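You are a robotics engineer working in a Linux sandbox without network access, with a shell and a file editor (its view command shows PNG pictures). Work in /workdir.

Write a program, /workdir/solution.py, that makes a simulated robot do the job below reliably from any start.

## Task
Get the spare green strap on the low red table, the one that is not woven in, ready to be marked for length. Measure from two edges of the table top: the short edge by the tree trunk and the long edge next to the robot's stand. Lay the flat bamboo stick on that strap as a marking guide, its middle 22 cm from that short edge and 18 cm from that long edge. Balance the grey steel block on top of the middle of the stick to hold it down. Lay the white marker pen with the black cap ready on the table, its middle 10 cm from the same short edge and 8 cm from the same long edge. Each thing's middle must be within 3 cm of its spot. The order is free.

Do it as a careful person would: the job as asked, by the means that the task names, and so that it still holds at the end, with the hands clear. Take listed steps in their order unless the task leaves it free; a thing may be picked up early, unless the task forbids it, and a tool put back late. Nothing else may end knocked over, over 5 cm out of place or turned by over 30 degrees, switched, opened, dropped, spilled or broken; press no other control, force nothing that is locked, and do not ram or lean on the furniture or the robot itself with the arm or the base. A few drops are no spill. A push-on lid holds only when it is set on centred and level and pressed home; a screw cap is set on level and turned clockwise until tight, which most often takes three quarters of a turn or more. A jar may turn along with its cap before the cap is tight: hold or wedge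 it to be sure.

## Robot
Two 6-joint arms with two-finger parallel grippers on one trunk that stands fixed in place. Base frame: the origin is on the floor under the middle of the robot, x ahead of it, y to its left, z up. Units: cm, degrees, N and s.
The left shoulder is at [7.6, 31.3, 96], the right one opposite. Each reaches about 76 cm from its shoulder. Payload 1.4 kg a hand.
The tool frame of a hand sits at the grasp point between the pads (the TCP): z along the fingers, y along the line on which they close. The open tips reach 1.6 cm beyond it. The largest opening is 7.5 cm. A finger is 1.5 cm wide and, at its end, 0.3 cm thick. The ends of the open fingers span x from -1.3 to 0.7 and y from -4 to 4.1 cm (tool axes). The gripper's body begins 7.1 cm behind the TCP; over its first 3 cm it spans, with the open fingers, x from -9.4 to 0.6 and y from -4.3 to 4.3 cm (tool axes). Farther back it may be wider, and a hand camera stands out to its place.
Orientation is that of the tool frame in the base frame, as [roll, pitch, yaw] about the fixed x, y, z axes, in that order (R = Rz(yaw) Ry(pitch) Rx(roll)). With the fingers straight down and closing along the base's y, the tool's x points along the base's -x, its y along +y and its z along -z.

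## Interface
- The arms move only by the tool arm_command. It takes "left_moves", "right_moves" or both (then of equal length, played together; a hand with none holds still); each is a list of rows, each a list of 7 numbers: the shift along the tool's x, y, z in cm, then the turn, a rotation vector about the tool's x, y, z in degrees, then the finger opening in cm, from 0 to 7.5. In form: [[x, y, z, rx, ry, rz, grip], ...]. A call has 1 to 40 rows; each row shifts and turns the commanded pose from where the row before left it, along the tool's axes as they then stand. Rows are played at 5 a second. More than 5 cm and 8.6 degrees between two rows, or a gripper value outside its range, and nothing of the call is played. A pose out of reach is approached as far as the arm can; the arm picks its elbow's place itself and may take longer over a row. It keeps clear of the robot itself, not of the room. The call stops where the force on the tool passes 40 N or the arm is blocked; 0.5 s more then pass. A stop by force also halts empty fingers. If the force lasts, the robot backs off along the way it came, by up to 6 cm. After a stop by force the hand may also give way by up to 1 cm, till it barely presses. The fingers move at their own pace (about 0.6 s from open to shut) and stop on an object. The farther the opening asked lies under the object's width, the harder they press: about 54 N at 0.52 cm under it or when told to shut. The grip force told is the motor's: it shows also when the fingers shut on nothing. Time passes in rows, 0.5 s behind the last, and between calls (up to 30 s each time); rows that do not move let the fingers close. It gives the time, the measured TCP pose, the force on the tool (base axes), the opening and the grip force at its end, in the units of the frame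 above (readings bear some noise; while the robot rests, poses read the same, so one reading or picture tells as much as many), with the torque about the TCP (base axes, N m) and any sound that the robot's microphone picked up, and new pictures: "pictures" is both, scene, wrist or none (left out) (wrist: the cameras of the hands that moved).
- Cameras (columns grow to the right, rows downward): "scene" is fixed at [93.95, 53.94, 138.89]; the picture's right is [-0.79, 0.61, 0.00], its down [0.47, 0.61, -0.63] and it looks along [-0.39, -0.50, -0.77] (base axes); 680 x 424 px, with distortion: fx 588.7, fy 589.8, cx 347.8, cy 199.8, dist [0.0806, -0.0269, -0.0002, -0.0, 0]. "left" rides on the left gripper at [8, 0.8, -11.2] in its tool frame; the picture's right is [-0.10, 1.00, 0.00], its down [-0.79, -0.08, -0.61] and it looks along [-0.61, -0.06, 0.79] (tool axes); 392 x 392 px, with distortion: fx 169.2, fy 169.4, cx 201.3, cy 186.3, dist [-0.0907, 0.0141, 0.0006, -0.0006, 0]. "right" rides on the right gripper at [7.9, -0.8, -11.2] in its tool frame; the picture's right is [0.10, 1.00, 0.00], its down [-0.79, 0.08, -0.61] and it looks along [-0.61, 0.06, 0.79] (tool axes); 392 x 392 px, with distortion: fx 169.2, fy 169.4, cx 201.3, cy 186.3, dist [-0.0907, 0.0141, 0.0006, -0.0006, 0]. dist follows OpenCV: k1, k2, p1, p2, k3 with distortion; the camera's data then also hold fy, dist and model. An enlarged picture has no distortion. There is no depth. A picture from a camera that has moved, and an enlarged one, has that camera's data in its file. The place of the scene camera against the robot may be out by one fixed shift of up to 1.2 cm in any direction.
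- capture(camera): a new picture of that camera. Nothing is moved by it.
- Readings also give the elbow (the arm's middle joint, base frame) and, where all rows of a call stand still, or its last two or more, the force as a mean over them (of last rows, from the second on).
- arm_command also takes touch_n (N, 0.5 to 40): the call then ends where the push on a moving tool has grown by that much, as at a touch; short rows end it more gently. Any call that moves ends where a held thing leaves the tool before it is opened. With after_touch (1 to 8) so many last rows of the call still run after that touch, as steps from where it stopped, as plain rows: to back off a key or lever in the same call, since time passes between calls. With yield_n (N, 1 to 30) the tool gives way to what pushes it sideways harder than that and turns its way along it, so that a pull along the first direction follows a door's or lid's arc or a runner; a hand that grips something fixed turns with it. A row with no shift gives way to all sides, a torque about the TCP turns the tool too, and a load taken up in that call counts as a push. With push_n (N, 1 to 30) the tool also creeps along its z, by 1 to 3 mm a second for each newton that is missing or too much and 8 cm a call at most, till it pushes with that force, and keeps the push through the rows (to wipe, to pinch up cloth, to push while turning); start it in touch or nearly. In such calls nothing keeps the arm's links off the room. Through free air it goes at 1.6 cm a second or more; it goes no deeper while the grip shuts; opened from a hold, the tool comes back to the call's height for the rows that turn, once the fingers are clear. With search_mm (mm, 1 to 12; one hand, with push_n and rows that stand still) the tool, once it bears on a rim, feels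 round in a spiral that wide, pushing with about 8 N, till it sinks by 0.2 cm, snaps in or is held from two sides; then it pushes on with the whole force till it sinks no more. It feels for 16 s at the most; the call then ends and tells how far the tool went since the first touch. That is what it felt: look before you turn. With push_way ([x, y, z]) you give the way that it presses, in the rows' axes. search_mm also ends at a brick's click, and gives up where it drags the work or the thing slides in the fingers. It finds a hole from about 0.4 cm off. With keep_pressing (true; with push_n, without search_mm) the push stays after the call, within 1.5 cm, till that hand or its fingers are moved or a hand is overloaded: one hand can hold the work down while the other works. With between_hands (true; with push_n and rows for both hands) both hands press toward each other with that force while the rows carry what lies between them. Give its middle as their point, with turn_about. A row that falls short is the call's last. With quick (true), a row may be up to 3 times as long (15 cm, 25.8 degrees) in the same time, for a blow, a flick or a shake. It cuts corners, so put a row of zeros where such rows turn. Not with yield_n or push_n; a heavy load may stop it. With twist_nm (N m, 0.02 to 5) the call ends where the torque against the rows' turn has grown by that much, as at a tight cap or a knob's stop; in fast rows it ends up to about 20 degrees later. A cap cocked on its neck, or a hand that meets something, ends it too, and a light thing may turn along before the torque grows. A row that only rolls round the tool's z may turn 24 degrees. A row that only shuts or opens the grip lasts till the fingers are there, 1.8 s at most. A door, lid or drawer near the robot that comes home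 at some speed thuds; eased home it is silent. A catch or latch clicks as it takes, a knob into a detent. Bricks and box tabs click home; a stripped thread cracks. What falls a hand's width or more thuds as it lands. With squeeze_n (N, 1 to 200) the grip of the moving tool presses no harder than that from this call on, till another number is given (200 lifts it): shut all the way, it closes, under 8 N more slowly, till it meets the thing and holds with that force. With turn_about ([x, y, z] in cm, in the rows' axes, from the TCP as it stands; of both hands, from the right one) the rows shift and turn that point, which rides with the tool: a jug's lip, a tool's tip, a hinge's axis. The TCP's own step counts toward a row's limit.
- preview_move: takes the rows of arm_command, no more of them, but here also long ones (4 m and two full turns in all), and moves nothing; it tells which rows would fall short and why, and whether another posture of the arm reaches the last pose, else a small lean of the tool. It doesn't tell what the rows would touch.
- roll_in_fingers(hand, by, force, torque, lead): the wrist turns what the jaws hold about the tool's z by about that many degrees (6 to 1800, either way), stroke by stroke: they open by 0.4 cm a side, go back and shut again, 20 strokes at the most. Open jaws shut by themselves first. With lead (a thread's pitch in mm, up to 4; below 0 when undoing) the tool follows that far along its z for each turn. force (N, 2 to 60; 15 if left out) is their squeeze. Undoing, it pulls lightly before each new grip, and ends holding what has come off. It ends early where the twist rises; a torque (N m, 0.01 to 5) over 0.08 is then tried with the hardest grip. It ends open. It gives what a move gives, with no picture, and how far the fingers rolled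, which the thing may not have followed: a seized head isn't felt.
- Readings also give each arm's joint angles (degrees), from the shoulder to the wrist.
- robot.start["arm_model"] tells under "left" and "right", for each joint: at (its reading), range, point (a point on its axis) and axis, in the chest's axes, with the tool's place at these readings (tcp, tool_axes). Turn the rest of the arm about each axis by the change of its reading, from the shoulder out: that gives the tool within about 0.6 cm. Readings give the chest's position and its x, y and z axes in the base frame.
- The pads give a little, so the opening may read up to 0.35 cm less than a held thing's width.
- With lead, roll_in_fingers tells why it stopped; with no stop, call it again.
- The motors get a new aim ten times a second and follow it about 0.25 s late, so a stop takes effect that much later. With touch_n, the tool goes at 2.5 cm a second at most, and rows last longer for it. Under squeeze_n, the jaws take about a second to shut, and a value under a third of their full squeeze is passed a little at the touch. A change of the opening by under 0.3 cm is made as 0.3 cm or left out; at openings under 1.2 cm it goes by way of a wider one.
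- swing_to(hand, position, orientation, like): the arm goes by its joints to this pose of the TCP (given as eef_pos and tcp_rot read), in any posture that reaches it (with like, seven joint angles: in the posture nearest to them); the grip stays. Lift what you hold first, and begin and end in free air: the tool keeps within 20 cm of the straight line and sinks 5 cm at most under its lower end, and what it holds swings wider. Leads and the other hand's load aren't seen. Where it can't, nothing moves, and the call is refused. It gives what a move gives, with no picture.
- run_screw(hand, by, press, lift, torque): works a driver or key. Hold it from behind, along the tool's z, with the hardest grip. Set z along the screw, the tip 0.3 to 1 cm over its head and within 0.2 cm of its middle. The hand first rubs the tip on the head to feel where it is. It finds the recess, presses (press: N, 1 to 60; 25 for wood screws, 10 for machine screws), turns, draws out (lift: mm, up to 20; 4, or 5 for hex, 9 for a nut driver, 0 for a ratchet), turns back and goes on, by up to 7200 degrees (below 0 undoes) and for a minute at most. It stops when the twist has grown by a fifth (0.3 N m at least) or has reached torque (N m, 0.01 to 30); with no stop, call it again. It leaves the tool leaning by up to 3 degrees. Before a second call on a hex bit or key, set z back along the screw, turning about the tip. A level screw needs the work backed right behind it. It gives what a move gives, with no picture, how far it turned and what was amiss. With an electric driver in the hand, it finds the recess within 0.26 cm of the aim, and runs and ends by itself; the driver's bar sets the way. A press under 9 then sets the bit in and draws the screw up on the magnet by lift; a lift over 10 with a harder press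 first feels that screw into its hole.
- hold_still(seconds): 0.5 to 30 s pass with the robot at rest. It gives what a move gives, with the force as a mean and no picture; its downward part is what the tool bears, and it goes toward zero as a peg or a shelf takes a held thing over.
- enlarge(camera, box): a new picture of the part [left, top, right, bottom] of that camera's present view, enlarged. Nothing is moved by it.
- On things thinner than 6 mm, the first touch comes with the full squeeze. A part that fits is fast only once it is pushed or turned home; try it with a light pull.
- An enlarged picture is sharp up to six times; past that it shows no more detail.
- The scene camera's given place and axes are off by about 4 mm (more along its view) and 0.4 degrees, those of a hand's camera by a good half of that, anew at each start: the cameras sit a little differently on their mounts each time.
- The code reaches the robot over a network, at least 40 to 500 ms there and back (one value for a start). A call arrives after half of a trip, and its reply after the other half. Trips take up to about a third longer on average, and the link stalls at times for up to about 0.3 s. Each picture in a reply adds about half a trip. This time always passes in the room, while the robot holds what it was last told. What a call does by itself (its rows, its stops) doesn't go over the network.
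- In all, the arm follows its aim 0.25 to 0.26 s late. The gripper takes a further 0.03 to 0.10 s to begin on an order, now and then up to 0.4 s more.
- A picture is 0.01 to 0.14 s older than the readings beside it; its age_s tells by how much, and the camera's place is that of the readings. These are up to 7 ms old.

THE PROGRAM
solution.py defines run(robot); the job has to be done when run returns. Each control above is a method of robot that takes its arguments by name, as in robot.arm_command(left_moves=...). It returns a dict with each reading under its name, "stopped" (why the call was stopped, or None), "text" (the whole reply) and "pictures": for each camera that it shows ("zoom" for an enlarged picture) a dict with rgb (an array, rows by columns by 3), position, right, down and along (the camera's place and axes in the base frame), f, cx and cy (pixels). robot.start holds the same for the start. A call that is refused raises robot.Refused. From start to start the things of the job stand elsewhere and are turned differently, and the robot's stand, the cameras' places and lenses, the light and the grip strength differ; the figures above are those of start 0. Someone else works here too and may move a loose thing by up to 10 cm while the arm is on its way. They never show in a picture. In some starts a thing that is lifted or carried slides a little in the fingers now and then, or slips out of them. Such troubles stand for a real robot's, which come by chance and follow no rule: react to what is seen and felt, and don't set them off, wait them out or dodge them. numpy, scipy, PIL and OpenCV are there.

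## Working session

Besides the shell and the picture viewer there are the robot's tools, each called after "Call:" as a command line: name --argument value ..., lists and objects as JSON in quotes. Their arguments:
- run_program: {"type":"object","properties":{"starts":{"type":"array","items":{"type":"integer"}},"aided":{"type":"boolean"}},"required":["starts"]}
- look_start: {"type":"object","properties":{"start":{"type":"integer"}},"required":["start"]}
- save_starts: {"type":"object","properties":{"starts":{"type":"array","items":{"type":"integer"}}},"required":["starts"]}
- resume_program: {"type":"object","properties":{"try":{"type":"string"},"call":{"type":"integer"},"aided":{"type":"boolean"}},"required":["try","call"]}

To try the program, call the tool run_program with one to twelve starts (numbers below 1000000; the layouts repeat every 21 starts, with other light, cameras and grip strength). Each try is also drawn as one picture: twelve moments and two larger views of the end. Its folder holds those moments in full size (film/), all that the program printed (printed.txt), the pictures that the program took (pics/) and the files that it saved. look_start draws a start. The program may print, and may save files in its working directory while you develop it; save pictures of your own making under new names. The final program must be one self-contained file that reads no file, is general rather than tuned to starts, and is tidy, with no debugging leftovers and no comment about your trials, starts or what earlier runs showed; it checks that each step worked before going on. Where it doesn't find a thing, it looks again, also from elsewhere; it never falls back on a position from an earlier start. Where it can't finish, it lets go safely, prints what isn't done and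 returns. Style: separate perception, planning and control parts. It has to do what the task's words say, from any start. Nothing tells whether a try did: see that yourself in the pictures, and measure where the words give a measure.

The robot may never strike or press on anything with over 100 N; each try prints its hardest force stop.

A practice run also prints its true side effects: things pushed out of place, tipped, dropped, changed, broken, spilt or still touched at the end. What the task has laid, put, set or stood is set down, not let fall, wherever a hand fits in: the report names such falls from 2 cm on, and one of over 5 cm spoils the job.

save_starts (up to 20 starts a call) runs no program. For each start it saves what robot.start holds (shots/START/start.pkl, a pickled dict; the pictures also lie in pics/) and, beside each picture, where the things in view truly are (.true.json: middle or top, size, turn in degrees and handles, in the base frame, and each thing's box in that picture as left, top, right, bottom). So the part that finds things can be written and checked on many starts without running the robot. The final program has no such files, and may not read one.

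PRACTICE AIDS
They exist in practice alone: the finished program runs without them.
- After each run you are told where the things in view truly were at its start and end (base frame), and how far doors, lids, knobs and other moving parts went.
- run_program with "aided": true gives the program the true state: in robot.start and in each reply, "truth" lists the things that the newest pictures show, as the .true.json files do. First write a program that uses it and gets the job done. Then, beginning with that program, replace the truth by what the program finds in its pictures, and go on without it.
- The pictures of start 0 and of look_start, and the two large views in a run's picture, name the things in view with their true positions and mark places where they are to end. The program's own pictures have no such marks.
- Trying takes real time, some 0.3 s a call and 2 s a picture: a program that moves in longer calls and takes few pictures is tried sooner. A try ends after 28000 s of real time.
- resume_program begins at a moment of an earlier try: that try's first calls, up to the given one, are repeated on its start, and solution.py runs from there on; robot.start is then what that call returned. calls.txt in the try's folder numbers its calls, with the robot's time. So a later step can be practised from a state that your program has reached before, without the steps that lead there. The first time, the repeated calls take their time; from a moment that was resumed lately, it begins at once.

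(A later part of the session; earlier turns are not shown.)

View /workdir/runs/041_start258/film.png

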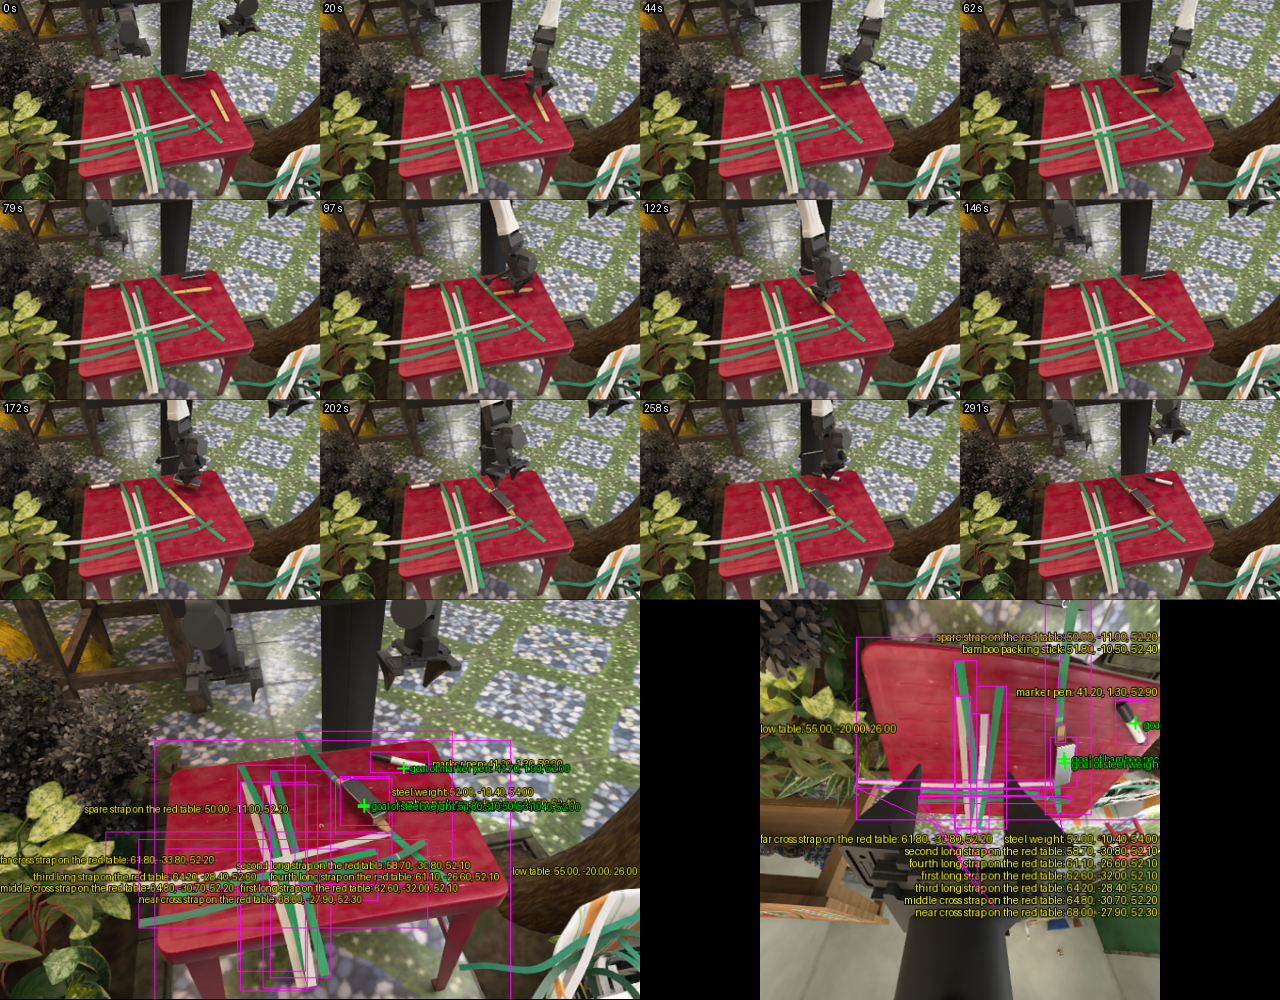

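View /workdir/runs/040_start251/film.png

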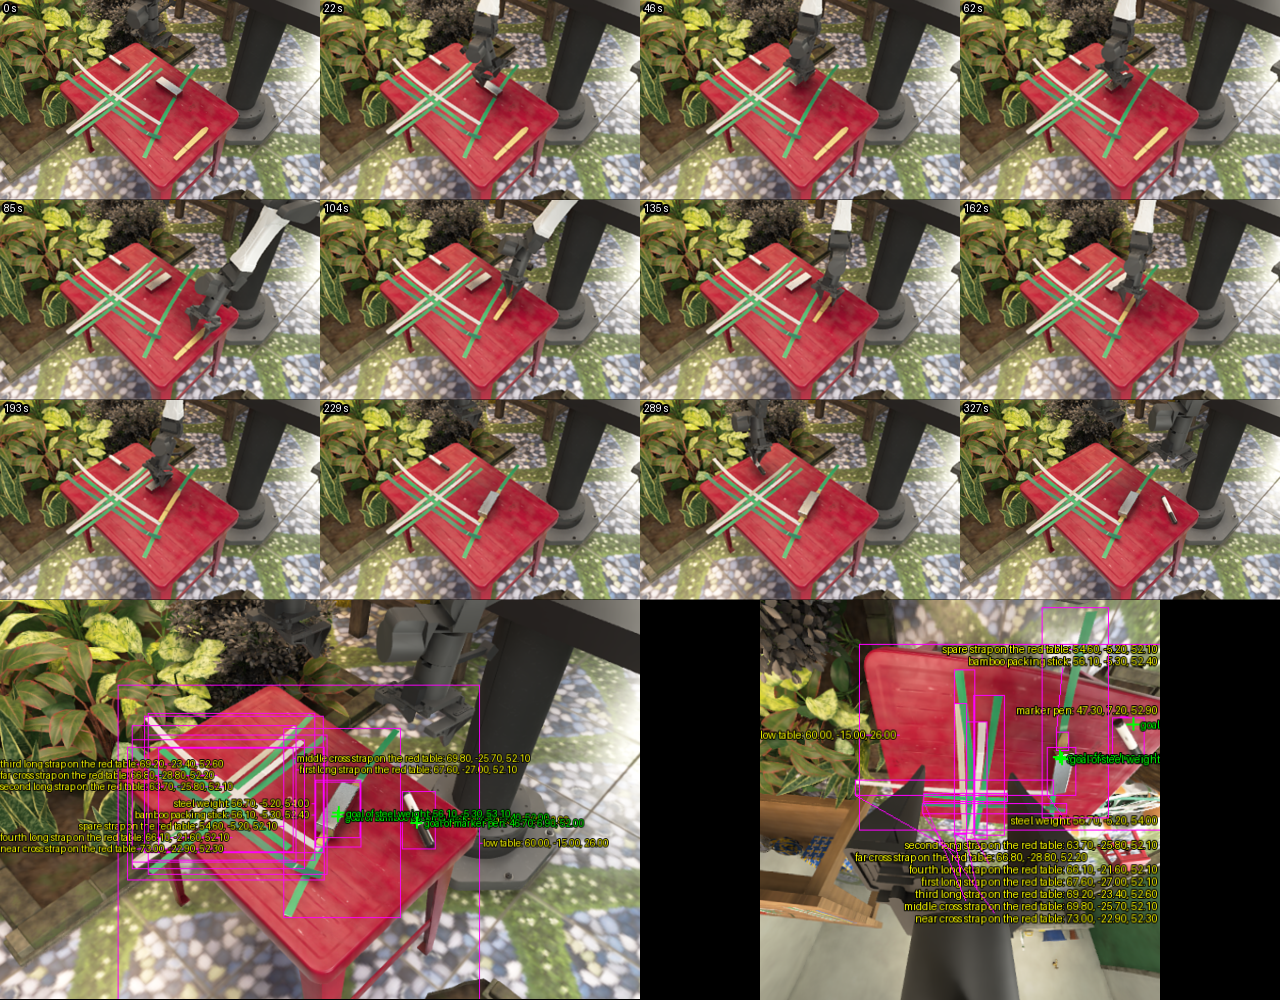

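```bash
cd /workdir/runs/040_start251; ls pics | tr '\n' ' '; grep -n capture calls.txt | tail -16 | tr '\n' ';'
```

```text
000_left.json 000_left.png 000_right.json 000_right.png 000_scene.json 000_scene.png 004_left.json 004_left.png 005_right.json 005_right.png 009_right.json 009_right.png 012_right.json 012_right.png 028_right.json 028_right.png 035_right.json 035_right.png 050_left.json 050_left.png 051_right.json 051_right.png 055_left.json 055_left.png 058_left.json 058_left.png 070_left.json 070_left.png 076_left.json 076_left.png 087_left.json 087_left.png 088_right.json 088_right.png 092_right.json 092_right.png 095_right.json 095_right.png 105_right.json 105_right.png 110_right.json 110_right.png 114_right.json 114_right.png 122_left.json 122_left.png 123_right.json 123_right.png 127_right.json 127_right.png 129_right.json 129_right.png 141_right.json 141_right.png 148_right.json 148_right.png 156_right.json 156_right.png 163_left.json 163_left.png 164_right.json 164_right.png 168_right.json 168_right.png 174_left.json 174_left.png 175_right.json 175_right.png 178_right.json 178_right.png 181_right.json 181_right.png 198_right.json 198_right.png 203_right.json 203_right.png 215_left.json 215_left.png 216_right.json 216_right.png 102:102 182.4 s capture;104:104 185.4 s capture;114:114 203.9 s capture;121:121 211.3 s capture;128:128 219.2 s capture;134:134 232.2 s capture;135:135 233.2 s capture;138:138 244.2 s capture;143:143 257.2 s capture;144:144 258.2 s capture;147:147 270.4 s capture;149:149 274.0 s capture;165:165 303.1 s capture;169:169 307.9 s capture;180:180 325.6 s capture;181:181 326.6 s capture;
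```

```bash
cd /workdir/runs/040_start251/pics; python - <<'E'
from PIL import Image, ImageDraw
fs=['005_right','164_right','168_right','175_right','178_right','181_right']
im=Image.new('RGB',(392*3,392*2))
for k,f in enumerate(fs):
    p=Image.open(f+'.png').convert('RGB'); ImageDraw.Draw(p).text((4,4),f,fill='yellow'); im.paste(p,(392*(k%3),392*(k//3)))
im.save('/workdir/dev/m251.png')
E
```

```text
(no output)
```

View /workdir/dev/m251.png

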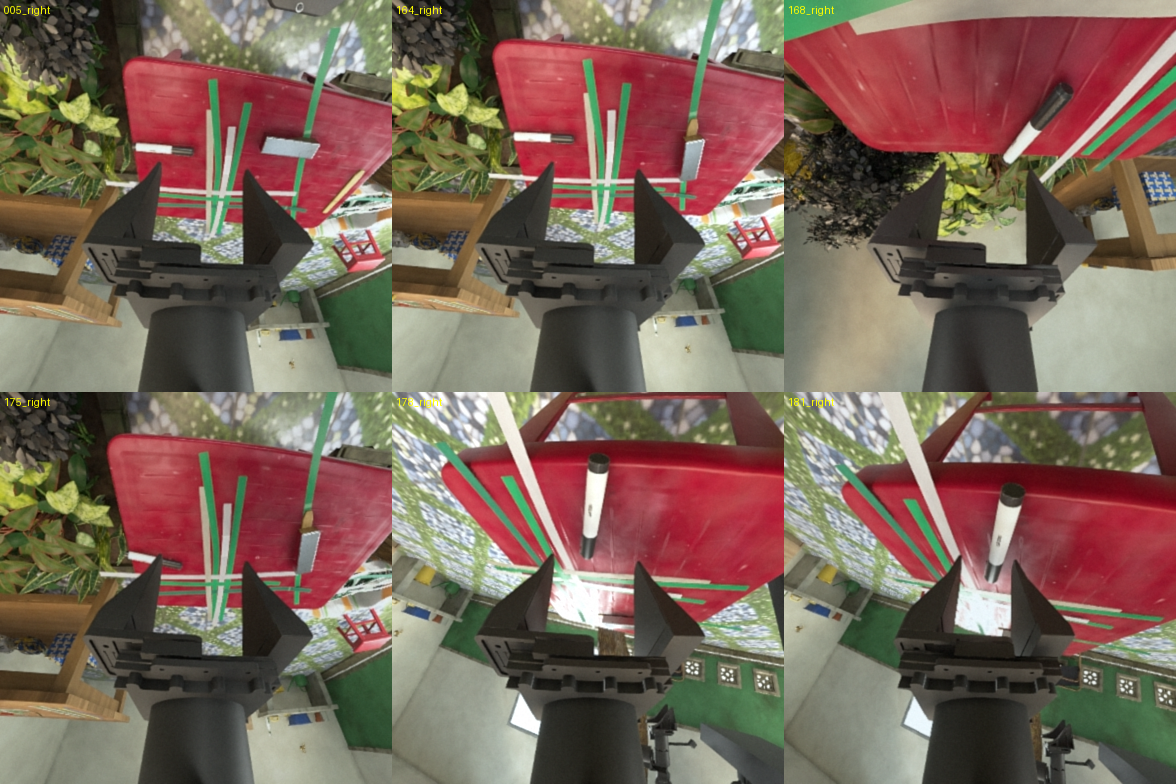

